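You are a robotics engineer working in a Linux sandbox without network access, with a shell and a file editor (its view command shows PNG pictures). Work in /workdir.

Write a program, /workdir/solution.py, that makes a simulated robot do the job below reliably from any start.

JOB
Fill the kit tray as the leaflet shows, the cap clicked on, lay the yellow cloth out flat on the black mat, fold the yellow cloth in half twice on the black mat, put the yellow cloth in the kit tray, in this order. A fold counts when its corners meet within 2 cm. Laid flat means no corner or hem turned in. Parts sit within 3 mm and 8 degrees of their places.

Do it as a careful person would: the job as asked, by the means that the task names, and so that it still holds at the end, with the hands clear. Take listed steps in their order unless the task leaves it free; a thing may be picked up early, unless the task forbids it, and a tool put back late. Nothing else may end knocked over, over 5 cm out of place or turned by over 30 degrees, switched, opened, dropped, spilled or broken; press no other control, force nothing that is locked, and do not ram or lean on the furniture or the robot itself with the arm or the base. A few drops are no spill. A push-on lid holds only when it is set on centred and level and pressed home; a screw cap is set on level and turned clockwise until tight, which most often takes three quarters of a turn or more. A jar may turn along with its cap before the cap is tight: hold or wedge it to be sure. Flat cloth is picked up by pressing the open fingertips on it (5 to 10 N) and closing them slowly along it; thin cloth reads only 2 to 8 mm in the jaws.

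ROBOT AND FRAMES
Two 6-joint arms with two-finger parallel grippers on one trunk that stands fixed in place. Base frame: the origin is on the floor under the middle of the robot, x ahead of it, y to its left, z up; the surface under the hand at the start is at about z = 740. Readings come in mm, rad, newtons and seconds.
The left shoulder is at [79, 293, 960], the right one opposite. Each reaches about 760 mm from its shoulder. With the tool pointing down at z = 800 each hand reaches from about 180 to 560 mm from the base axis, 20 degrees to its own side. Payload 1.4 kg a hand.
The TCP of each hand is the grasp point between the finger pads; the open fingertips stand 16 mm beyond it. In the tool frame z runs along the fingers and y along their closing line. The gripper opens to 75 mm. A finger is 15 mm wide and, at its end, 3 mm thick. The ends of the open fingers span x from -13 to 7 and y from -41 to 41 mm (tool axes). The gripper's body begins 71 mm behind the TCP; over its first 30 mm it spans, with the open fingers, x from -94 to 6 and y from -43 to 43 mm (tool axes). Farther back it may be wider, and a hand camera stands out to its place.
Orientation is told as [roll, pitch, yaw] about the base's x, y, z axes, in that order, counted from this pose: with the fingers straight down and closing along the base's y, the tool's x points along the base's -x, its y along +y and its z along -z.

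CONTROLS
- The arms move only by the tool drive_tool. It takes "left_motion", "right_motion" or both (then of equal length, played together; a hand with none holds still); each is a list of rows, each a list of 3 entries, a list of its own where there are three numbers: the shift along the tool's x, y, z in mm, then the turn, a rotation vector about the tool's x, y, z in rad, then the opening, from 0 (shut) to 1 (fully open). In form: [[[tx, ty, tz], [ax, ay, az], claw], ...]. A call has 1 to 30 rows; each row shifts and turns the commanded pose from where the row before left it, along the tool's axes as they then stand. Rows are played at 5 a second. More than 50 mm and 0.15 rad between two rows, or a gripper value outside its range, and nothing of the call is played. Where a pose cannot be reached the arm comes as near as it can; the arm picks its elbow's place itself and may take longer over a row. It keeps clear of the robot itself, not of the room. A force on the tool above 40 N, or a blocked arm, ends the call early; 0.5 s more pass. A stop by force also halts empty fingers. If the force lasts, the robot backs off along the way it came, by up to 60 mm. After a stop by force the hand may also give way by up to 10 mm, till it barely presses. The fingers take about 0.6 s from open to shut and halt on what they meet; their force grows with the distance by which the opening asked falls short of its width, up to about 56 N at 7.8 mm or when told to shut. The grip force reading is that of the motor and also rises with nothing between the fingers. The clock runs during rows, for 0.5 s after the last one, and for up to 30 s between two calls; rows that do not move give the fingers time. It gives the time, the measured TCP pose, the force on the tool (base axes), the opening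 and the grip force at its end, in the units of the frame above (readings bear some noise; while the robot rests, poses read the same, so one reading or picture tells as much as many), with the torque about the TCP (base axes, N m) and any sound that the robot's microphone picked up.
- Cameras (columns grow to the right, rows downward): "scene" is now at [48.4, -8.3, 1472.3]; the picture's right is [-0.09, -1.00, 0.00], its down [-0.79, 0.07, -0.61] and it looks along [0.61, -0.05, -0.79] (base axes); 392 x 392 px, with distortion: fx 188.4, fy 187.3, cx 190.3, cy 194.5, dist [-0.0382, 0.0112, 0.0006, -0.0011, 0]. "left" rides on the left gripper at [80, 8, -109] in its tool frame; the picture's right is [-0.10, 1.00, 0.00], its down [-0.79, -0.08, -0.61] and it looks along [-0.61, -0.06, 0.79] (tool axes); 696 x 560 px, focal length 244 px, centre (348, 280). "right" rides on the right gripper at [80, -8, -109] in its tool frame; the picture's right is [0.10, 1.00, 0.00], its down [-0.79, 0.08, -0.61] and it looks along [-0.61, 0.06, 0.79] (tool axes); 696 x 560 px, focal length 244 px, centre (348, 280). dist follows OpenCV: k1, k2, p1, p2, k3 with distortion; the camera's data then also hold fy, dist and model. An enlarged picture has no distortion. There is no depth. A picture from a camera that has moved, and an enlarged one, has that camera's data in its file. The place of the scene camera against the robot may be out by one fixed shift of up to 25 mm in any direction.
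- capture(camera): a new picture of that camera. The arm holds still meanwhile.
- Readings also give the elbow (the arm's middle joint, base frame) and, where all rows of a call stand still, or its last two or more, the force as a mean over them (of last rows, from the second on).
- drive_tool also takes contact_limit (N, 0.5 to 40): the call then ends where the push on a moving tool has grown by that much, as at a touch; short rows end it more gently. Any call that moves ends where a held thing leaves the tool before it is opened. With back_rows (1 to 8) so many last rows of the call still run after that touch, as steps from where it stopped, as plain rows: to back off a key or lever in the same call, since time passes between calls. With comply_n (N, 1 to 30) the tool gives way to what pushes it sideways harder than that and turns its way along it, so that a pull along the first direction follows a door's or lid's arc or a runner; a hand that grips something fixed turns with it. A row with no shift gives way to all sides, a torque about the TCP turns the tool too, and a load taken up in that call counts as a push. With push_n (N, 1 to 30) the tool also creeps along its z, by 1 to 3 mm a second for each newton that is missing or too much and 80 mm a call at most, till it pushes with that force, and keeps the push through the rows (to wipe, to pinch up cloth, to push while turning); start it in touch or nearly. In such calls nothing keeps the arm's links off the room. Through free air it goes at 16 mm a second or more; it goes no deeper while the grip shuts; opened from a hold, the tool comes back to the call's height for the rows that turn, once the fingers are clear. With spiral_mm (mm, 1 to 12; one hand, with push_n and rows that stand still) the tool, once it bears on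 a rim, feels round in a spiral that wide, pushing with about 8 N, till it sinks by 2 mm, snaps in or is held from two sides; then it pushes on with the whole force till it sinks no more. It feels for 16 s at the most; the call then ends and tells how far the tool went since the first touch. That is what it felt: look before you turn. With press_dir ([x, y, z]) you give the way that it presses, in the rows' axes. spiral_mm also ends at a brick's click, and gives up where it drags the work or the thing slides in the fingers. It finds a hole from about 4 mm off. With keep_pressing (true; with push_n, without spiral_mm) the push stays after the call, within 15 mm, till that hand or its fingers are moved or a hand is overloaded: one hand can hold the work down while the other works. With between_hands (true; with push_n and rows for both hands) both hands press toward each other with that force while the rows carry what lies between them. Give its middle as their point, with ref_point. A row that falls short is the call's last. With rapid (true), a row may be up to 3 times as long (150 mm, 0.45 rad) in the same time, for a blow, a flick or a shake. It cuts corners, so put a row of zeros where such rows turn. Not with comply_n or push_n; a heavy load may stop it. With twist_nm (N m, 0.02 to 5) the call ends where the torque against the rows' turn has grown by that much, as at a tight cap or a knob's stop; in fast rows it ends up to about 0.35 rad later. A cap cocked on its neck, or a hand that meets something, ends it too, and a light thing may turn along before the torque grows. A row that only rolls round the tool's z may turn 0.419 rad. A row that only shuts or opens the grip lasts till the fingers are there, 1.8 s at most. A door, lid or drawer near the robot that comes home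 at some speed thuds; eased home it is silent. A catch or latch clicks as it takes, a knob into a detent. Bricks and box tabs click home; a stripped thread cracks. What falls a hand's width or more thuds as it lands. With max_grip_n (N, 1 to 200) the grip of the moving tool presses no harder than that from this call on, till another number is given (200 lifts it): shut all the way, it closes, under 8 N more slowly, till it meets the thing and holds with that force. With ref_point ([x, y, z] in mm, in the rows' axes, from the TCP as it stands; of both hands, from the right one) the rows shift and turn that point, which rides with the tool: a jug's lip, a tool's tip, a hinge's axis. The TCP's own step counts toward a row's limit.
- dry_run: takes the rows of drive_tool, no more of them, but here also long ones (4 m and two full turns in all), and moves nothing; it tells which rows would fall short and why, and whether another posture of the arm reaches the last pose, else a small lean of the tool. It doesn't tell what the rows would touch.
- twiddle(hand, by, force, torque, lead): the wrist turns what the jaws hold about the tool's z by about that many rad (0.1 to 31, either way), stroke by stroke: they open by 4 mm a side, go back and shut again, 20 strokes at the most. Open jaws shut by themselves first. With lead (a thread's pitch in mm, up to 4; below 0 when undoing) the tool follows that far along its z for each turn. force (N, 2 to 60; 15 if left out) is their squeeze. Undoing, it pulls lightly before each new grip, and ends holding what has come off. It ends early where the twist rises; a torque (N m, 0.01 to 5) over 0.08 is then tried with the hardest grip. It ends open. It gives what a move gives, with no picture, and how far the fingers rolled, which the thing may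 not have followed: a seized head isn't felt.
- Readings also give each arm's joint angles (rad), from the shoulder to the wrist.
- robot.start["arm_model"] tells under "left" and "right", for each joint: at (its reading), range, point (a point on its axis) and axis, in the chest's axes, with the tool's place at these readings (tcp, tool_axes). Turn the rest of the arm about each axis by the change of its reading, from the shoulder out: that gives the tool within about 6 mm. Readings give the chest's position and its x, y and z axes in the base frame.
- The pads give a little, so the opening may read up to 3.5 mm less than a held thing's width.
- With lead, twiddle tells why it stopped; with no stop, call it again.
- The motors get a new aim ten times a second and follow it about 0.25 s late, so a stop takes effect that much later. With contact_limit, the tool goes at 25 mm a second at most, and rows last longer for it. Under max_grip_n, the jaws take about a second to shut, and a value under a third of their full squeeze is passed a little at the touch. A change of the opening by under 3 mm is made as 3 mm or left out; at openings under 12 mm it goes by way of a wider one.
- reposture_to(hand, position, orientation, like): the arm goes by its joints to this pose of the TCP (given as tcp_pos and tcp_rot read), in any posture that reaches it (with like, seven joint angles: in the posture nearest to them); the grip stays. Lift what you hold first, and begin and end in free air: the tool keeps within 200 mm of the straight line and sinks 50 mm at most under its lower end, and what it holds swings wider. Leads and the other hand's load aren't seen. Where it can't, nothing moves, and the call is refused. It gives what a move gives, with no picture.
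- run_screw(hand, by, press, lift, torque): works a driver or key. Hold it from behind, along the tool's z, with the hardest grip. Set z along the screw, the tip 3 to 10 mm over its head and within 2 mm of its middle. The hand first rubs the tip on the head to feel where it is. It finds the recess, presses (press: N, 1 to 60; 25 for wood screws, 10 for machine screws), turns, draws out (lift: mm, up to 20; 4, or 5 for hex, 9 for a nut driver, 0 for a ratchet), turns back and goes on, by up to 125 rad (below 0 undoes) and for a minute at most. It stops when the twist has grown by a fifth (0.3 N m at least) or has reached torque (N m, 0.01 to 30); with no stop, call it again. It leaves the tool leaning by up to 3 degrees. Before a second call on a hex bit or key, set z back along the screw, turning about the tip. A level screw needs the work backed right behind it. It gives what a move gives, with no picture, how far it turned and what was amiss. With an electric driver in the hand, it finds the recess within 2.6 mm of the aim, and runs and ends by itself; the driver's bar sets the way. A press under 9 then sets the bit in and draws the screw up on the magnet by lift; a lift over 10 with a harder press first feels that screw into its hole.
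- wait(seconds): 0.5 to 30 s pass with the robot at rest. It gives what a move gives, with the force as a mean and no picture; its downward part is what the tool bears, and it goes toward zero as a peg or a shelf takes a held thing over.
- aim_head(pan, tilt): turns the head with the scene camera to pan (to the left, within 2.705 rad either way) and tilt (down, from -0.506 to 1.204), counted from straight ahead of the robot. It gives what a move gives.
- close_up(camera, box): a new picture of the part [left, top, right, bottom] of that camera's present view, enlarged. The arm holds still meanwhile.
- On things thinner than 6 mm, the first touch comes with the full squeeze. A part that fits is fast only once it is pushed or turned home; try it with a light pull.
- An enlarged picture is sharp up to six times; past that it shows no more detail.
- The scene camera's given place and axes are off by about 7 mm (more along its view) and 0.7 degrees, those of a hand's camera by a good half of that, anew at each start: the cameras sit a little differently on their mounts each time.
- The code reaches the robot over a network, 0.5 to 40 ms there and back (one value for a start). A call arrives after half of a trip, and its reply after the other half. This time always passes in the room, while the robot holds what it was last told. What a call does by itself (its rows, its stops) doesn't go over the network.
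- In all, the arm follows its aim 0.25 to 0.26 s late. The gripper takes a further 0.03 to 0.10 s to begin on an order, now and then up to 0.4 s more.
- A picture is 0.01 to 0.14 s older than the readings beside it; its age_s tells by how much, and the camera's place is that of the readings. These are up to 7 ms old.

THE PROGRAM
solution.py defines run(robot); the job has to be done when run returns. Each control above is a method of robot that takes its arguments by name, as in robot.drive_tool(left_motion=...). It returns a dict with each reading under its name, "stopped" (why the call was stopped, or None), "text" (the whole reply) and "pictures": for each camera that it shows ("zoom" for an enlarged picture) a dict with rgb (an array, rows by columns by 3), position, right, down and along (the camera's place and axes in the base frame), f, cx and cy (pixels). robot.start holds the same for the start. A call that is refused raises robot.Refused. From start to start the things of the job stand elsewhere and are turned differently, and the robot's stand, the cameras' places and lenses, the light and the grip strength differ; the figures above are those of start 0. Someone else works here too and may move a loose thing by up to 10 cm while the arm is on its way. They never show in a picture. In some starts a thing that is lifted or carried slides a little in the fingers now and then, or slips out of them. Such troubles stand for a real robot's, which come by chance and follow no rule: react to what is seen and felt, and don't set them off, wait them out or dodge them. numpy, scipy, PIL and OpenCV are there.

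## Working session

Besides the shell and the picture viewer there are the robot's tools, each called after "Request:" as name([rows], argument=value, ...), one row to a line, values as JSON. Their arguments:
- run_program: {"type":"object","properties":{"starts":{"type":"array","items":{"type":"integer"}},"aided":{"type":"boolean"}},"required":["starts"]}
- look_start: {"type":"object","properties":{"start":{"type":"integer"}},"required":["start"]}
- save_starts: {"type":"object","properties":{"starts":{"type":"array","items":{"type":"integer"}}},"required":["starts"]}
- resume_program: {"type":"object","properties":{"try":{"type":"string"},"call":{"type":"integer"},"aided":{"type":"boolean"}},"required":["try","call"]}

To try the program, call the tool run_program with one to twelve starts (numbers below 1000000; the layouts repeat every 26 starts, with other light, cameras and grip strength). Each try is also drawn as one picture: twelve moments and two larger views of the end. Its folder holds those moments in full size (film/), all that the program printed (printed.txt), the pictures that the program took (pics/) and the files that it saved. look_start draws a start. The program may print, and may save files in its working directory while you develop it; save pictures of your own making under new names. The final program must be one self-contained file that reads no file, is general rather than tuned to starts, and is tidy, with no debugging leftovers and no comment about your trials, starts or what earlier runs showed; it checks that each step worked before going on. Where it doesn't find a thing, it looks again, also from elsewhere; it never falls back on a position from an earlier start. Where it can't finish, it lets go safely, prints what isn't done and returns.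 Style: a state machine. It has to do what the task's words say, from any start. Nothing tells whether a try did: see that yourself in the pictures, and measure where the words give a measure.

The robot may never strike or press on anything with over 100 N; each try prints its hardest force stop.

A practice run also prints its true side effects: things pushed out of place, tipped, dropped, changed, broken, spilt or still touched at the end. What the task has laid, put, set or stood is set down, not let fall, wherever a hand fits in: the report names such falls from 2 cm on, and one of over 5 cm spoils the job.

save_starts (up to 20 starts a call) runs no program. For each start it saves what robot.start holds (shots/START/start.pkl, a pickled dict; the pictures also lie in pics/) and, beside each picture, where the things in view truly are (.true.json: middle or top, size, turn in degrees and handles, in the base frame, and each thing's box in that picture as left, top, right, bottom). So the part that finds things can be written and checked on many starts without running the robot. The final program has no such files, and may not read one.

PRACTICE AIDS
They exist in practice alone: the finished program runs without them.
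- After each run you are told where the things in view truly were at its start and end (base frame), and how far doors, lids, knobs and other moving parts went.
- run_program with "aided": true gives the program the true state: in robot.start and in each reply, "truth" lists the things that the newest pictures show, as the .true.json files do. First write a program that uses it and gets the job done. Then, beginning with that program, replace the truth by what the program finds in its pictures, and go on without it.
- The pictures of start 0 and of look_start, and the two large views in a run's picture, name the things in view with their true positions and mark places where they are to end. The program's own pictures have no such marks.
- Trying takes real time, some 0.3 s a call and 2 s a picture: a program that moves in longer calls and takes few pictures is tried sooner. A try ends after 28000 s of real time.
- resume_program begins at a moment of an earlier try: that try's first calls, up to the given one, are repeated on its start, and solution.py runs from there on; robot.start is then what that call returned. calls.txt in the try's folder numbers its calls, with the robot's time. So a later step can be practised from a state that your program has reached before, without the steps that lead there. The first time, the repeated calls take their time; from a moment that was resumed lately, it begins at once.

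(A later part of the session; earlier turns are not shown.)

```bash
cd /workdir; cat src/55_cloth_sight.py src/61_spreading.py
```

```text
# ---------------------------------------------------------------- seeing cloth

SIDE = 250.0                                # of the square cloth
OUTLINE_BLUR = 1.5                          # outlines in pictures lie this far outside the cloth


def yellowness(rgb):
    return (np.minimum(rgb[..., 0], 1.5 * rgb[..., 1]) - rgb[..., 2] - np.maximum(rgb[..., 1] - rgb[..., 0], 0)) / (rgb.mean(-1) + 30)


def resample(contour, step=1.0):
    """Evenly spaced points along a closed contour."""
    closed = np.vstack([contour, contour[:1]])
    way = np.r_[0, np.cumsum(norm(np.diff(closed, axis=0)))]
    marks = np.arange(0, way[-1] - step / 2, step)
    return np.stack([np.interp(marks, way, values) for values in closed.T], -1)


def area(contour):
    return cross2(contour, np.roll(contour, -1, 0)).sum() / 2


def cloth_outline(views, height, middle, half, cell):
    """The counter-clockwise outline of the largest yellow thing round middle, taken to lie at this height, or None;
    and those points of it where it goes on out of sight."""
    steps = np.arange(-half, half, cell)
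    points = at(middle + np.stack(np.meshgrid(steps, steps), -1), height)
    yellow, seen = np.zeros((2,) + points.shape[:2], bool)
    for view in views:
        pixels = view.project(points)
        fresh = view.sees(pixels) & ~seen
        yellow[fresh], seen = sample(yellowness(view.rgb), pixels[fresh]) > 0.6, seen | fresh
    mask = ndimage.binary_opening(yellow).astype(np.uint8)
    contours = cv2.findContours(mask, cv2.RETR_EXTERNAL, cv2.CHAIN_APPROX_NONE)[0]
    contour = max(contours, key=cv2.contourArea, default=None)
    if contour is None or cv2.contourArea(contour) * cell ** 2 < 2500:
        return None, None
    columns, rows = contour[:, 0].T
    outline = ndimage.gaussian_filter1d(points[rows, columns, :2], 1.2, axis=0, mode="wrap")
    cut = ndimage.binary_dilation(~seen, iterations=3, border_value=1)[rows, columns]
    return resample(outline if area(outline) > 0 else outline[::-1]), outline[cut]


class Corner:
    """A jutting point of an outline, with the lines of the two edges that meet there."""

    def __init__(self, outline, index):
        self.index, self.xy = index, outline[index]
        lines, self.waver = [], 0.0
        for sense in (1, -1):
            points = outline[(index + sense * np.arange(4, 22)) % len(outline)]
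            middle = points.mean(0)
            along = np.linalg.svd(points - middle)[2][0]
            along = along * np.sign(along @ (middle - self.xy))
            self.waver = max(self.waver, np.std(cross2(along, points - middle)))
            lines.append((middle, along))
        (a, self.ahead), (b, self.behind) = lines
        self.angle = (heading(self.behind) - heading(self.ahead)) % (2 * np.pi)
        self.inward = towards(heading(self.ahead) + self.angle / 2)
        apex = a + self.ahead * cross2(b - a, self.behind) / max(cross2(self.ahead, self.behind), 0.05)
        self.blunt = norm(outline - apex).min()
        self.belief = 0.12 + 0.8 * np.exp(-((self.angle - np.pi / 2) / 0.4) ** 2 - (self.blunt / 3) ** 2 - (self.waver / 1.2) ** 2)


def find_corners(outline):
    before, after = np.roll(outline, 9, 0) - outline, np.roll(outline, -9, 0) - outline
    bend = np.arctan2(cross2(-before, after), np.sum(-before * after, -1))
    peaks = (bend == ndimage.maximum_filter1d(bend, 21, mode="wrap")) & (bend > 0.45)
    return [Corner(outline, index) for index in np.flatnonzero(peaks)]


def pinch_spot(view, near, outward, line, opening):
    """The place farthest out along outward, round near, where both open fingertips land on the cloth, or None."""
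    steps = np.arange(-100, 101.0)
    cells = near + np.stack(np.meshgrid(steps, steps, indexing="ij"), -1)
    pixels = view.project(at(cells, 2))
    cloth = (sample(yellowness(view.rgb), pixels) > 0.6) & view.sees(pixels)
    depth = ndimage.distance_transform_edt(ndimage.binary_closing(cloth, iterations=2))
    firm = np.min([ndimage.shift(depth, line * share * opening, order=1) for share in (-0.5, 0, 0.5)], 0) >= 9
    firm &= norm(cells - near) < 65
    return cells[firm][(cells[firm] @ outward).argmax()] if firm.any() else None


class Sheet:
    """The outline of the cloth as it lies, and the four-sided shape that fits it.

    Seen along the heading nearest to yaw, the corners are far left, near left, near right and far right."""

    def __init__(self, outline, yaw=0.0):
        self.outline, self.area = outline, area(outline)
        centre, _, angle = cv2.minAreaRect(outline.astype(np.float32))
        frame = Frame(centre, yaw + wrap(4 * (np.radians(angle) - yaw)) / 4)
        self.tips = (frame.local(outline) @ box_corners([1, 1]).T).argmax(0)
        lines = []
        for first, last in zip(self.tips, np.roll(self.tips, -1)):
            count = max((last - first) % len(outline), 12)
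            points = outline[(first + np.arange(count // 10, count - count // 10)) % len(outline)]
            fit = cv2.fitLine(points.astype(np.float32), cv2.DIST_HUBER, 1.0, 0.01, 0.01).ravel().astype(float)
            along = fit[:2] * np.sign(fit[:2] @ (points[-1] - points[0]))
            lines.append((fit[2:] + left_of(along) * OUTLINE_BLUR, along))
        self.corners = np.array([a + u * cross2(b - a, v) / max(cross2(u, v), 0.3)
                                 for (a, u), (b, v) in zip(lines[-1:] + lines, lines)])
        self.centre = self.corners.mean(0)
        self.edges = np.roll(self.corners, -1, 0) - self.corners
        self.sides = norm(self.edges)
        self.diagonals = norm(self.corners[:2] - self.corners[2:])
        self.frame = Frame(self.centre, heading(self.edges[2] - self.edges[0] + left_of(self.edges[1] - self.edges[3])))
        self.half = np.array([self.sides[::2].mean(), self.sides[1::2].mean()]) / 2
        self.nicks = np.array([norm(outline - corner).min() for corner in self.corners])
        self.bulge = np.abs(np.min(cross2(unit(self.edges), outline[:, None] - self.corners), 1) + OUTLINE_BLUR).max()

    @property
    def flat(self):
        """Whether it is the whole square, with no corner or hem turned in."""
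        return np.abs(self.sides - SIDE).max() < 12 and self.area > SIDE ** 2 * 0.98 and self.nicks.max() < 5 and self.bulge < 7


# ---------------------------------------------------------------- laying the cloth out

class Grab:
    """Two corners of the cloth's outline, and how likely they are the two ends of one of its hems."""

    def __init__(self, outline, left, right):
        self.left, self.right = left, right
        self.chord = norm(left.xy - right.xy)
        self.line = (left.xy - right.xy) / max(self.chord, 1)
        ahead = (right.index - left.index) % len(outline)
        arc = min(ahead, len(outline) - ahead)
        facing = [max(corner.ahead @ line, corner.behind @ line) for corner, line in ((left, -self.line), (right, self.line))]
        straight = np.exp(-((self.chord - SIDE + 3) / 16) ** 2) * np.prod([0.5 + 0.5 * np.exp(12 * (cosine - 1)) for cosine in facing])
        self.hem = max(straight, 0.4 * np.exp(-((arc - SIDE) / 25) ** 2))
        self.sense = 1 if cross2(self.line, outline.mean(0) - right.xy) > 0 else -1       # the hands move away from the cloth
        self.worth = left.belief * right.belief * (self.hem + 0.05 * self.chord / SIDE) + 0.01 * self.chord / SIDE


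class SpreadHands(ClothHands):
    """Lifts the cloth by its corners until it hangs free, and lays it down again while drawing it along."""

    OPENING = 42.0
    HEM_SPAN = SIDE - 2 * OPENING - 12      # between the fingertips, when they hold the two ends of a hem
    HANG = 290.0

    def __init__(self, rig):
        super().__init__(rig)
        self.lanes, self.hints = None, []

    def free(self, points, margin=8.0):
        """Whether cloth that lies at these points keeps off what stands on the bench."""
        return all((np.abs(frame.local(points)) > half + margin).any(-1).all() for frame, half, _ in self.rig.obstacles.values())

    def lane_paths(self, place, sense, run, span):
        stations = ((run, self.HANG), (run - 10, 240), (50, 40), (0, 15))
        return {arm: [at(place.world([sense * (SIDE / 2 - 9 - back), arm.side * span / 2]), height) for back, height in stations]
                for arm in self.rig.arms}

    def find_lanes(self):
        """Places on the mat for the flat cloth, best first, each with the way and the run to lay it there."""
        mat, lanes = self.rig.mat, []
        for yaw, x, y in zip(*grid(mat.yaw + np.arange(-1, 2) * np.pi / 2, [-20, 0, 20, 60, 100], [-38, -20, 0, 20, 38])):
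            place = Frame(mat.world([x, y]), yaw)
            middles = {arm: place.world([0, arm.side * (SIDE / 2 - 12)]) for arm in self.rig.arms}
            halving = abs(yaw) < 1 and self.plan(middles, dict.fromkeys(middles, place.axes[0]))
            if not halving or not self.free(polygon_samples(place.world(box_corners([SIDE / 2] * 2)), 8, 0)[0]):
                continue
            self.adopt(dict.fromkeys(self.rig.arms, (0, yaw, hand_axes(yaw, 0.3))))
            for sense, run in itertools.product((1, -1), (330, 280)):
                paths = self.lane_paths(place, sense, run, self.HEM_SPAN)
                if min(path[0][0] for path in paths.values()) > 205:
                    swept = place.world(np.stack(grid(-sense * np.arange(130, run - 90, 20), np.arange(-125, 126, 25)), -1))
                    cost = self.carry_cost(paths, 0.0, level=True) + halving[0] + np.hypot(x / 20, y / 38) * 0.1 + (x > 20)
                    lanes.append((place, sense, run, cost + 0.2 * (run < 300) + 0.4 * (not self.free(swept))))
        return sorted((lane for lane in lanes if lane[3] < np.inf), key=lambda lane: lane[3])

    def corners_of(self, outline):
        """The outline's corners, with the belief that each is one of the cloth's own."""
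        corners = [corner for corner in find_corners(outline) if self.rig.mat.local(corner.xy)[0] > -MAT_HALF[0] - 22]
        for xy, belief in self.hints:
            xy = outline[(outline @ xy).argmax()] if norm(xy) < 2 else xy
            nearest = min(corners, key=lambda corner: norm(corner.xy - xy))
            if norm(nearest.xy - xy) < 35:
                nearest.belief = 1 - (1 - nearest.belief) * (1 - belief)
        return corners

    def plan_grab(self, grab):
        """The spots, the postures and the lane for laying the cloth by these two corners, and the cost; or None."""
        left, right = self.rig.arms
        spots = {arm: corner.xy + corner.inward * 13 - arm.side * grab.line * self.OPENING / 2
                 for arm, corner in ((left, grab.left), (right, grab.right))}
        span = max(norm(spots[left] - spots[right]) - self.OPENING + 4, self.HEM_SPAN * (grab.hem > 0.2))
        nearer = {arm: xy - arm.side * grab.line * 10 for arm, xy in spots.items()}
        plan = span > 135 and self.plan(nearer, dict.fromkeys(spots, grab.line), 0.5, senses=(-1,))
        if not plan:
            return None
        self.adopt(plan[1])
        for place, sense, run, cost in [lane for lane in self.lanes if lane[1] == grab.sense][:12]:
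            turn = wrap(place.yaw + np.pi / 2 - heading(grab.line))
            if self.carry_cost(self.lane_paths(place, sense, run, span), turn, level=True) < 2:
                return plan[0] + 0.1 * turn ** 2 + cost, spots, plan[1], (place, sense, run), span
        return None

    def best_grab(self, outline, corners):
        """The most promising pair of corners that the hands can take, with its plan; or None."""
        self.lanes = self.lanes or self.find_lanes()
        grabs = [Grab(outline, a, b) for a, b in itertools.permutations(corners, 2) if norm(a.xy - b.xy) > 170]
        best = (0.0, None)
        for grab in sorted(grabs, key=lambda grab: -grab.worth)[:30]:
            plan = grab.worth > best[0] and abs(wrap(heading(grab.line) - np.pi / 2)) < 2.1 and self.plan_grab(grab)
            if plan and grab.worth / (1 + 0.3 * plan[0]) > best[0]:
                best = (grab.worth / (1 + 0.3 * plan[0]), (grab, *plan[1:]))
        return best[1]

    def lay_by_pair(self, grab, spots, ways, lane, span):
        """True if the cloth was lifted by both corners and laid on the mat."""
        rig, (left, right), (place, sense, _) = self.rig, self.rig.arms, lane
        self.hints = []
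        self.approach(spots, ways, self.OPENING)
        if not self.take(left, spots[left], -grab.left.inward, self.OPENING):
            return False
        if not self.take(right, spots[right] + grab.line * 12, -grab.right.inward, self.OPENING, left):
            self.spread({left: grab.line}, self.OPENING)
            return False
        ends = np.array([self.tip(arm)[:2] for arm in rig.arms])
        held, width = Frame(ends.mean(0), heading(ends[0] - ends[1]) - np.pi / 2), norm(ends[0] - ends[1])
        turn = wrap(place.yaw - held.yaw)
        log('   gaps', left.gap, right.gap, 'width', round(width), 'span', round(span), 'turn', round(turn, 2), 'lane', rig.mat.local(place.xy), round(place.yaw, 2), lane[1:], list(self.bite.values()))
        span = max(width, self.HEM_SPAN + 2 * self.OPENING - sum(self.bite.values())) if grab.hem > 0.2 else width - 5
        self.carry({arm: [self.tip(arm) + UP * 70] for arm in spots})
        self.carry({arm: [at(Frame(held.xy + (place.xy - held.xy) * share, held.yaw + turn * share).world([0, arm.side * width / 2]), height)
                          for share, height in zip(np.linspace(0.2, 1, 5), (200, 260, 280, 290, 290))] for arm in spots}, turn)
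        paths = self.lane_paths(*lane, span)
        self.carry({arm: path[:1] for arm, path in paths.items()})
        rig.grip(dict.fromkeys(spots, 0), 3)
        log('   hang', left.gap, right.gap, [(arm.pose[0] - arm.goal[0]).round() for arm in spots]); CLOTH('   hang')
        if G.get('film'):
            FILM('hang')
            for k, (i, t) in enumerate(((1, 0), (1, .3), (1, .6), (2, 0), (2, 1))):
                self.carry({arm: [path[i] + (path[i + 1] - path[i]) * t] for arm, path in paths.items()}, level=k == 4); FILM('lay')
        else:
            self.carry({arm: path[1:] for arm, path in paths.items()}, level=True)
        kept = self.holds(*spots)
        self.spread({arm: place.axes[1] * arm.side for arm in spots}, self.OPENING)
        for arm, corner in ((left, grab.left), (right, grab.right)):
            self.hints.append((place.world([sense * SIDE / 2, arm.side * (span / 2 + self.OPENING + 6)]), 0.7 * corner.belief))
        self.hints.append((-sense * place.axes[0], 0.6))
        return kept

    def plan_trail(self, corner):
        """The hand, its posture and the path for drawing the cloth out by one corner, so that both hands reach it then; or None."""
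        mat, options = self.rig.mat, []
        spot = corner.xy + corner.inward * (13 + self.OPENING / 2)
        for arm, sense in itertools.product(self.rig.arms, (1, -1)):
            plan = self.plan({arm: spot}, {arm: corner.inward}, 0.8, (sense,))
            if plan is None:
                continue
            self.adopt(plan[1])
            lines = []
            for x, y, way in zip(*grid([-60, -20, 20, 60], [-30, 0, 30, 60], np.arange(16) * np.pi / 8)):
                lane = Frame(mat.world([x, y]), way)
                strip = lane.world(np.stack(grid(np.arange(-190, 171, 30), [-70, 0, 70]), -1))
                if self.free(strip, 20) and mat.local(strip)[:, 0].min() > -165 and strip[:, 0].min() > 200:
                    lines.append((norm(lane.xy - [400, 0]) / 300 + 0.6 * np.cos(way) ** 2, lane))
            for cost, lane in sorted(lines, key=lambda line: line[0])[:24]:
                path = [at(lane.world([along, 0]), height) for along, height in ((-190, 335), (-175, 300), (100, 35), (140, 15))]
                turn = wrap(lane.yaw + sense * np.pi / 2 - plan[1][arm][1] + np.pi)
                options.append((cost + plan[0] + self.carry_cost({arm: path}, turn, level=True), arm, spot, plan[1], path, turn))
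        best = min(options, key=lambda option: option[0], default=(np.inf,))
        return best[1:] if best[0] < np.inf else None

    def trail(self, corner, arm, spot, ways, path, turn):
        """True if the cloth was lifted by the corner and drawn out behind it."""
        self.hints = []
        self.approach({arm: spot}, ways, self.OPENING)
        if not self.take(arm, spot, -corner.inward, self.OPENING):
            return False
        start, way = self.tip(arm), unit(path[-1] - path[0] - UP * (path[-1] - path[0])[2])[:2]
        log('   gap', arm.gap, arm.name, 'turn', round(turn, 2), self.rig.mat.local(np.array(path)[[0, -1]]).round())
        self.carry({arm: [start + UP * 70, at(start + (path[0] - start) * 0.3, 280), path[0]]}, turn)
        self.rig.grip({arm: 0}, 3); CLOTH('   hang')
        self.carry({arm: path[1:]}, level=True)
        kept = self.holds(arm)
        self.spread({arm: way}, self.OPENING)
        self.hints = [(path[-1][:2] + way * (self.OPENING + 10), 0.8 * corner.belief), (-way, 0.8)]
        return kept
```

```bash
cd /workdir; cat src/60_cloth_moves.py src/80_job.py
```

```text
# ---------------------------------------------------------------- handling cloth

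PINCH_GAP = 50.0


def tcp_for(tips, axes):
    """The TCP that puts the lowest point of the shut fingertips at tips."""
    return tips - axes @ [-3.0, 0.0, TIP] + UP * 10 * np.abs(axes[..., 2, :1])


def walls(spots):
    """For each of two hands at {arm: point}, the plane midway between them."""
    if len(spots) == 1:
        return dict.fromkeys(spots)
    middle = np.mean([spot[:2] for spot in spots.values()], 0)
    return {arm: (middle, unit(spot[:2] - middle)) for arm, spot in spots.items()}


class ClothHands:
    """Pinches cloth and carries it along paths of the fingertips."""

    TURN, TILT, ROLL = grid(np.arange(-4, 5) * 0.2, np.arange(-9, 13) * 0.1, np.arange(-4, 5) * 0.24)
    SWIVELS = Rotation.from_euler("ZXY", np.stack([TURN, ROLL, -TILT], -1)).as_matrix()

    def __init__(self, rig):
        self.rig = rig
        self.yaw, self.axes, self.bite = {}, {}, {}
        self.holding = set()

    def tip(self, arm):
        position, axes = arm.goal
        return position - tcp_for(np.zeros(3), axes)

    def postures(self, arm, xy, closing=None, leeway=0.0, senses=(1, -1)):
        """Ways to pinch at xy as (cost, yaw, axes, joints); closing is the line on which the jaws are to shut."""
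        out = heading(xy - arm.base)
        yaws = out + np.arange(-18, 19) * 0.1
        if closing is not None:
            offs = np.arange(-int(leeway / 0.1), int(leeway / 0.1) + 1) * 0.1
            yaws = heading(closing) + np.concatenate([offs + sense * np.pi / 2 for sense in senses])
        yaw, tilt = grid(out + wrap(yaws - out), np.arange(-0.5, 0.96, 0.05))
        axes = hand_axes(yaw, tilt)
        stations = at(xy), at(xy, 60), at(xy + towards(out) * 25, 50)
        good = np.all([self.rig.allows(arm, tcp_for(tip, axes), axes) for tip in stations], 0)
        cost = 0.5 * np.abs(tilt) + 0.1 * (yaw - out) ** 2
        if closing is not None:
            cost = cost + 4 * (towards(yaw) @ closing) ** 2
        joints = arm.rough_joints(tcp_for(at(xy), axes), axes)[0]
        best = {}
        for i in sorted(np.flatnonzero(good), key=cost.__getitem__):
            best.setdefault((yaw[i], round(tilt[i] / 0.1)), i)
        return [(cost[i], yaw[i], axes[i], joints[i]) for i in best.values()]

    def plan(self, spots, closings=None, leeway=0.0, senses=(1, -1)):
        """The cost and the postures for pinching at {arm: xy}, or None."""
        options = [self.postures(arm, xy, (closings or {}).get(arm), leeway, senses) for arm, xy in spots.items()]
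        choices = sorted(itertools.product(*options), key=lambda choice: sum(way[0] for way in choice))
        for choice in choices[:400]:
            ways = dict(zip(spots, choice))
            if len(ways) == 1 or self.rig.apart(ways[self.rig.left][3], ways[self.rig.right][3]) > 25:
                return sum(way[0] for way in choice), ways
        return None

    def pose(self, arm, xy, height):
        return tcp_for(at(xy, height), self.axes[arm]), self.axes[arm]

    def slide(self, strokes, push, gaps=None, rows=7, others=None):
        """Press the fingertips on the bench and draw them along {arm: (from, to)} while the jaws go through gaps."""
        paths = dict(others or {})
        for arm, (start, end) in strokes.items():
            touches = self.rig.joint_path(arm, [self.pose(arm, xy, 2) for xy in np.linspace(start, end, rows + 1)])
            paths[arm] = [q + arm.give(q, -UP * push) for q in touches]
        claws = None if gaps is None else dict.fromkeys(strokes, np.linspace(*gaps, rows + 1) / FULL_GAP)
        return self.rig.play(paths, claws)

    def shove_plan(self, tracks, turn):
        """The cost and the hands' axes for drawing fingertips along {arm: points} while they turn, or None.

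        A hand that does it alone has its jaws open, so both of its fingertips must be level."""
        options = []
        for arm, points in tracks.items():
            out = np.arctan2(*(points - arm.base).T[::-1])
            swing, tilt = grid(np.arange(-6, 7) * 0.3, np.arange(0, 0.91, 0.15))
            axes = hand_axes(out.mean() + swing[:, None] + turn * np.linspace(-0.5, 0.5, len(points)), tilt[:, None],
                             out if len(tracks) == 2 else None)
            good = np.all([self.rig.allows(arm, tcp_for(at(points, h), axes), axes) for h in (0, 60)], (0, 2))
            joints = arm.rough_joints(tcp_for(at(points), axes), axes)[0]
            options.append([(0.5 * tilt[i] + 0.1 * swing[i] ** 2, axes[i], joints[i]) for i in np.flatnonzero(good)])
        for choice in sorted(itertools.product(*options), key=lambda choice: sum(way[0] for way in choice))[:200]:
            joints = {arm: way[2] for arm, way in zip(tracks, choice)}
            if len(tracks) == 1 or all(self.rig.apart(joints[self.rig.left][i], joints[self.rig.right][i]) > 25
                                       for i in (0, len(points) // 2, -1)):
                return sum(way[0] for way in choice), {arm: way[1] for arm, way in zip(tracks, choice)}
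        return None

    def shove(self, tracks, axes, push=4.0):
        """Press the fingertips on the cloth and draw it along {arm: points}."""
        rig, starts = self.rig, {arm: points[0] for arm, points in tracks.items()}
        self.approach(starts, {arm: (0, 0, axes[arm][0]) for arm in tracks}, 0 if len(tracks) == 2 else 64)
        self.hover(starts, 16)
        rig.settle(*starts, within=2.5)
        self.hover(starts, 2, step=6)
        self.slide({arm: (xy, xy) for arm, xy in starts.items()}, push, rows=1)
        aims = {arm: points[-1] for arm, points in tracks.items()}
        ends = {arm: aims[arm] + self.touch(arm) - starts[arm] for arm in tracks}
        touches = {arm: rig.joint_path(arm, zip(tcp_for(at(tracks[arm], 2), axes[arm]), axes[arm])) for arm in tracks}
        rig.play({arm: [q + arm.give(q, -UP * push) for q in touches[arm]] for arm in tracks})
        self.axes = {arm: axes[arm][-1] for arm in tracks}
        for _ in range(3):
            strokes = {arm: (xy, xy + ends[arm] - self.touch(arm)) for arm, xy in aims.items()}
            if max(norm(end - start) for start, end in strokes.values()) < 2:
                break
            self.slide(strokes, push, rows=1)
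            aims = {arm: end for arm, (_, end) in strokes.items()}
        ends = {arm: self.touch(arm) for arm in tracks}
        self.hover(ends, 4, step=50)
        self.hover(ends, 50)

    def touch(self, arm):
        """Where over the bench the fingertips are."""
        position, axes = arm.pose
        return (position - tcp_for(np.zeros(3), axes))[:2]

    def hover(self, spots, height, **options):
        self.rig.move({arm: [self.pose(arm, xy, height)] for arm, xy in spots.items()}, **options)

    def adopt(self, ways):
        for arm, way in ways.items():
            self.yaw[arm], self.axes[arm] = way[1:3]

    def approach(self, spots, ways, opening):
        self.adopt(ways)
        self.rig.swing({arm: self.rig.joint_path(arm, [self.pose(arm, xy, 60)])[0] for arm, xy in spots.items()},
                       claws=dict.fromkeys(spots, opening / FULL_GAP))

    def pinch(self, spots, opening, push=6.0, yielding=None):
        """Pinch the cloth at {arm: xy}, while a hand that holds it already gives slack; True if all hold it."""
        rig, still = self.rig, {arm: (xy, xy) for arm, xy in spots.items()}
        self.hover(spots, 16, claws=dict.fromkeys(spots, opening / FULL_GAP))
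        rig.settle(*spots, within=2.5)
        self.hover(spots, 2, step=6)
        self.slide(still, push, rows=2)
        self.holding |= set(spots)
        others = {}
        if yielding is not None:
            start = self.tip(yielding)[:2]
            slack = unit(next(iter(spots.values())) - start) * opening / 2
            others[yielding] = rig.joint_path(yielding, [self.pose(yielding, start + slack * min(i / 5, 1), 8) for i in range(1, 9)])
        if not self.slide(still, push, (opening, 0), others=others):
            rig.sync(*spots)
            self.slide(still, push, (0, 0), 4)
        self.hover(spots, 8, claws=dict.fromkeys(spots, 0))
        return self.holds(*spots)

    def take(self, arm, near, outward, opening=42.0, yielding=None):
        """With the hand hovering near it, pinch the point of the cloth that juts outward; True if it holds."""
        for attempt in range(3):
            view = self.rig.hand_view(arm)
            spot = pinch_spot(view, near, outward, unit(self.axes[arm][:2, 1]), opening)
            if spot is None:
                return False
            self.hover({arm: spot}, 50, claws={arm: opening / FULL_GAP})
            if self.pinch({arm: spot}, opening, yielding=yielding):
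                self.bite[arm] = opening
                return True
            opening, near, yielding = opening + 10, spot, None
            self.hover({arm: spot}, 55, claws={arm: opening / FULL_GAP})
            self.holding.discard(arm)
        return False

    def spread(self, outward, opening=PINCH_GAP):
        """Let go by undoing the pinch: press on the cloth and draw the outer fingers along {arm: outward}."""
        self.axes = {arm: arm.goal[1] for arm in outward}
        spots = {arm: self.tip(arm)[:2] for arm in outward}
        ends = {}
        for arm, axes in self.axes.items():
            ends[arm] = spots[arm] + axes[:2, 1] * np.sign(axes[:2, 1] @ outward[arm]) * (opening / 2 + 5)
        self.hover(spots, 2, step=6)
        self.slide({arm: (xy, xy) for arm, xy in spots.items()}, 4, rows=2)
        self.slide({arm: (spots[arm], ends[arm]) for arm in spots}, 4, (0, opening + 8))
        self.holding -= set(spots)
        self.hover(ends, 4)
        self.hover(ends, 50)

    def holds(self, *arms):
        return all(0.5 < arm.gap < 25 for arm in arms)

    def carry_axes(self, arm, tips, turn, last=False, level=False, trail=None):
        """The hand's possible axes where the fingertips are at {arm: point}, and what they cost in twist of the cloth."""
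        axes = rot_z(self.yaw[arm] + turn) @ self.SWIVELS @ rot_z(-self.yaw[arm]) @ self.axes[arm]
        cost = self.TURN ** 2 + 0.5 * self.TILT ** 2 + 0.5 * self.ROLL ** 2
        if level and last:
            cost = np.where(self.ROLL == 0, cost + 8 * self.TURN ** 2, np.inf)
        if trail is not None:
            lean = self.ROLL * (left_of(towards(self.yaw[arm] + turn)) @ trail)
            cost = cost + 30 * (self.TURN ** 2 + self.TILT ** 2) + (0.75 - lean) * (0.5 + 4 * last)
        good = cost < np.inf
        good[good] = self.rig.allows(arm, tcp_for(tips[arm], axes[good]), axes[good], 0.16, 13, wall=walls(tips)[arm])
        for side, height in itertools.product((-28, 28), (2, 50)) if level and last else ():
            good[good] = self.rig.allows(arm, tcp_for(at(tips[arm][:2] + axes[good, :2, 1] * side, height), axes[good]), axes[good], 0.05, 5)
        return axes[good], cost[good]

    def carry_cost(self, paths, turn, **ending):
        """What it costs to take the turned hands along {arm: points}; inf if they cannot go there."""
        stations, total = list(zip(*paths.values())), 0.0
        for i, station in reversed(list(enumerate(stations))):
            for arm in paths:
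                cost = self.carry_axes(arm, dict(zip(paths, station)), turn, i == len(stations) - 1, **ending)[1]
                if len(cost) == 0:
                    return np.inf
                total += cost.min() / len(stations)
        return total

    def carry(self, paths, turn=0.0, level=False, trail=None, step=20.0, **options):
        """Take the fingertips along {arm: points} while the hands turn.

        Level ends with both fingertips equally high; with trail, the fingers lean that way to lay the ridge over."""
        points = np.array([[self.tip(arm)] + list(path) for arm, path in paths.items()])
        way = np.r_[0, np.cumsum(norm(np.diff(points, axis=1)).max(0) + 1e-6)]
        marks = np.concatenate([np.linspace(a, b, int((b - a) / 50) + 2)[1:] for a, b in zip(way, way[1:])])
        tips = {arm: np.stack([np.interp(marks, way, values) for values in path.T], -1) for arm, path in zip(paths, points)}
        goals = {}
        for arm in paths:
            before, total, steps = arm.goal[1][None], np.zeros(1), []
            for i, mark in enumerate(marks):
                axes, cost = self.carry_axes(arm, {hand: tips[hand][i] for hand in paths}, turn * mark / way[-1],
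                                             i == len(marks) - 1, level, trail)
                if len(cost) == 0:
                    raise Trouble(f"the {arm.name} hand cannot reach {np.round(tips[arm][i])}")
                sums = total + 4 * (3 - axes.reshape(-1, 9) @ before.reshape(-1, 9).T)
                steps.append((axes, sums.argmin(1)))
                before, total = axes, sums.min(1) + cost
            index, goals[arm] = total.argmin(), []
            for tip, (axes, back) in zip(tips[arm][::-1], steps[::-1]):
                goals[arm].insert(0, (tcp_for(tip, axes[index]), axes[index]))
                index = back[index]
            self.yaw[arm], self.axes[arm] = self.yaw[arm] + turn, rot_z(turn) @ self.axes[arm]
        if not self.rig.move(goals, step, **options):
            raise Trouble("a hand was stopped: " + str(self.rig.reply["stopped"]))

    def withdraw(self, *arms):
        """Let go of a ridge that lies on its side: open a little and draw the fingers back."""
        self.rig.grip(dict.fromkeys(arms, 0.25), 3)
        self.holding -= set(arms)
        backs = {arm: (arm.goal[0] - arm.goal[1][:, 2] * 30, arm.goal[1]) for arm in arms}
        self.rig.move({arm: [back, (back[0] + UP * 50, back[1])] for arm, back in backs.items()}, step=10)

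    def let_go(self):
        """Lower the cloth that the hands hold, over the mat if they can get there, and open them."""
        rig, tips = self.rig, {arm: self.tip(arm) for arm in self.holding}
        if not tips:
            return
        middle = np.mean(list(tips.values()), 0)
        for xy in (rig.mat.world(np.clip(rig.mat.local(middle), -60, 60)), middle[:2]):
            offset = at(xy, min(middle[2] - TABLE_Z, 30)) - middle
            try:
                if middle[2] > TABLE_Z + 40:
                    self.carry({arm: [tip + offset * [1, 1, 0], tip + offset] for arm, tip in tips.items()})
                break
            except Trouble:
                continue
        rig.grip(dict.fromkeys(tips, 0.6), 5)
        self.holding = set()


# ---------------------------------------------------------------- the job, as a state machine

class Job:
    """Each state is a method that does one step, checks it, and names the next state."""

    PATIENCE = 14           # how many steps may go wrong before the job is given up

    def __init__(self, robot):
        self.rig = Rig(robot)
        self.bench = self.parts = self.cloth = self.home = None
        self.troubles = 0

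    def run(self, state="calibrate"):
        while state != "done":
            log('STATE', state, self.rig.reply["clock"], round(time.process_time()))
            try:
                state = getattr(self, state)()
            except (Trouble, self.rig.robot.Refused) as trouble:
                log('TROUBLE', trouble)
                self.troubles += 1
                self.rig.variety += 0.3
                self.let_go()
                if self.troubles > self.PATIENCE or self.bench is None:
                    return print(f"Stopped in the step '{state}': {trouble}.")
                state = "survey"

    def let_go(self):
        """Set down what the hands hold, and take them out of the way."""
        rig = self.rig
        if self.cloth is not None:
            self.cloth.let_go()
        for arm in rig.arms:
            arm.relax()
            if len(arm.load) and not (arm.gap > 12 and self.parts.put_aside(arm)):
                self.parts.release(arm)
        rig.park(*rig.arms)

    def calibrate(self):
        rig = self.rig
        rig.park(*rig.arms)
        rig.locate_mat()
        for arm in rig.arms:
            rig.locate_fingers(arm)
            rig.calibrate(arm)
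            rig.park(arm)
        self.bench = Bench(rig)
        self.parts, self.cloth = PartHands(rig, self.bench), FoldHands(rig)
        return "survey"

    def survey(self):
        """Look where the tray and the loose parts are now."""
        bench = self.bench
        self.rig.park(*self.rig.arms)
        if not bench.look_at_tray() or not bench.look_at_cloth():
            raise Trouble("the tray or the cloth is not in view")
        missing = bench.look_for([part for part in PARTS if not bench.seated(part)])
        if missing:
            raise Trouble(f"the {missing[0].name} is not in view")
        loose = [part for part in PARTS if not bench.seated(part)]
        if not loose:
            return "return_tray" if self.home else "flatten"
        return "fetch_tray" if max(self.parts.seat_cost(part, bench.tray) for part in loose) > 0.65 else "fill"

    def slide_tray(self, drag):
        """Move one part out of the tray's way or, if there is none, slide the tray; True in that case."""
        bench, parts = self.bench, self.parts
        if drag.cost == np.inf:
            raise Trouble("no hand can slide the tray")
        for part in PARTS:
            if not bench.seated(part) and drag.sweeps(part, bench.poses[part][0][:2]):
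                spots = parts.free_spots(part)
                spots = spots[~drag.sweeps(part, spots) & (np.abs(drag.target.local(spots)) > Tray.HALF + 60).any(-1)]
                self.move_part(*parts.plan_relay(part, spots, drag.target.seat(part))[1:], parts.set_down)
                return False
        if not drag.run():
            raise Trouble("the tray did not follow the hand")
        bench.move_tray(drag.target)
        return True

    def move_part(self, source, target, finish):
        if source is None:
            raise Trouble("no hand can take a part where it has to go")
        log(source.part.name, finish.__name__, source.arm.name, 'tilt', round(np.arccos(-source.axes[2, 2]), 2), target.pose[0].round()); G['arm'] = source.arm
        if not self.parts.pick(source):
            raise Trouble(f"the {source.part.name} was not picked up")
        if not finish(target):
            raise Trouble(f"the {source.part.name} did not get to its place")
        self.rig.variety = 0.0

    def fetch_tray(self):
        """Slide the tray along the bench until the hands reach its holes with ease."""
        rig, tray = self.rig, self.bench.tray
        self.home = self.home or tray
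        options = []
        obstacles, rig.obstacles = rig.obstacles, {}
        for offset in np.stack(grid([0, -25], np.arange(-240, 241, 40)), -1):
            target = Tray(tray.xy + offset @ rig.mat.axes, tray.yaw)
            if rig.mat.local(target.hull())[:, 1].max() < 460:
                cost = max(self.parts.seat_cost(part, target) for part in PARTS)
                options.append((cost + norm(offset) / 1000 + 0.1 * (offset[0] != 0), target))
        rig.obstacles = obstacles
        target = min(options, key=lambda option: option[0])[1]
        log('fetch', rig.mat.local(target.xy) - rig.mat.local(tray.xy))
        if norm(target.xy - tray.xy) < 1:
            return "fill"
        self.slide_tray(Drag(rig, tray, target))
        return "survey"

    def fill(self):
        """Put the next part in its place, or nearer to it."""
        bench, parts = self.bench, self.parts
        part, *others = [part for part in PARTS if not bench.seated(part)]
        cost, *holds = parts.plan(part, bench.poses[part], bench.seat(part), 40)
        if cost > 0.85:
            relay_cost, *relay = parts.plan_relay(part, parts.free_spots(part), bench.seat(part))
            log('relay', cost, relay_cost)
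            if min(cost, relay_cost) == np.inf and others:
                # Another part stands in the hand's way: the nearest goes first.
                place = bench.poses[part][0]
                other = min(others, key=lambda other: norm(bench.poses[other][0] - place))
                spots = parts.free_spots(other)
                relay_cost, *relay = parts.plan_relay(other, spots[norm(spots - place[:2]) > 280], bench.tray.seat(other))
            if relay_cost < cost - 0.1:
                self.move_part(*relay, parts.set_down)
                return "survey"
        self.move_part(*holds, parts.insert)
        return "survey"

    def return_tray(self):
        if norm(self.bench.tray.xy - self.home.xy) > 20:
            self.slide_tray(Drag(self.rig, self.bench.tray, self.home))
        else:
            self.home = None
        return "survey"

    def look_at_cloth(self, height):
        self.rig.park(*self.rig.arms)
        if not self.bench.look_at_cloth(height, closely=True):
            raise Trouble("the cloth is not in view")
        return self.bench.cloth

    def flatten(self):
        """Lift the cloth by two of its corners, or by one, and lay it out again, until it lies flat."""
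        hands, outline = self.cloth, self.look_at_cloth(3)
        sheet, corners = Sheet(outline, self.rig.mat.yaw), hands.corners_of(outline)
        plan = None if sheet.flat else hands.best_grab(outline, corners)
        SHOW(sheet, corners, plan)
        if sheet.flat or G['n'] > G.get('max', 9):
            return "done"
        if plan is not None and plan[0].worth > 0.03:
            hands.lay_by_pair(*plan)
            return "flatten"
        for corner in sorted(corners, key=lambda corner: -corner.belief):
            plan = hands.plan_trail(corner)
            if plan is not None:
                hands.trail(corner, *plan)
                return "flatten"
        raise Trouble("no hand can reach the cloth")
```

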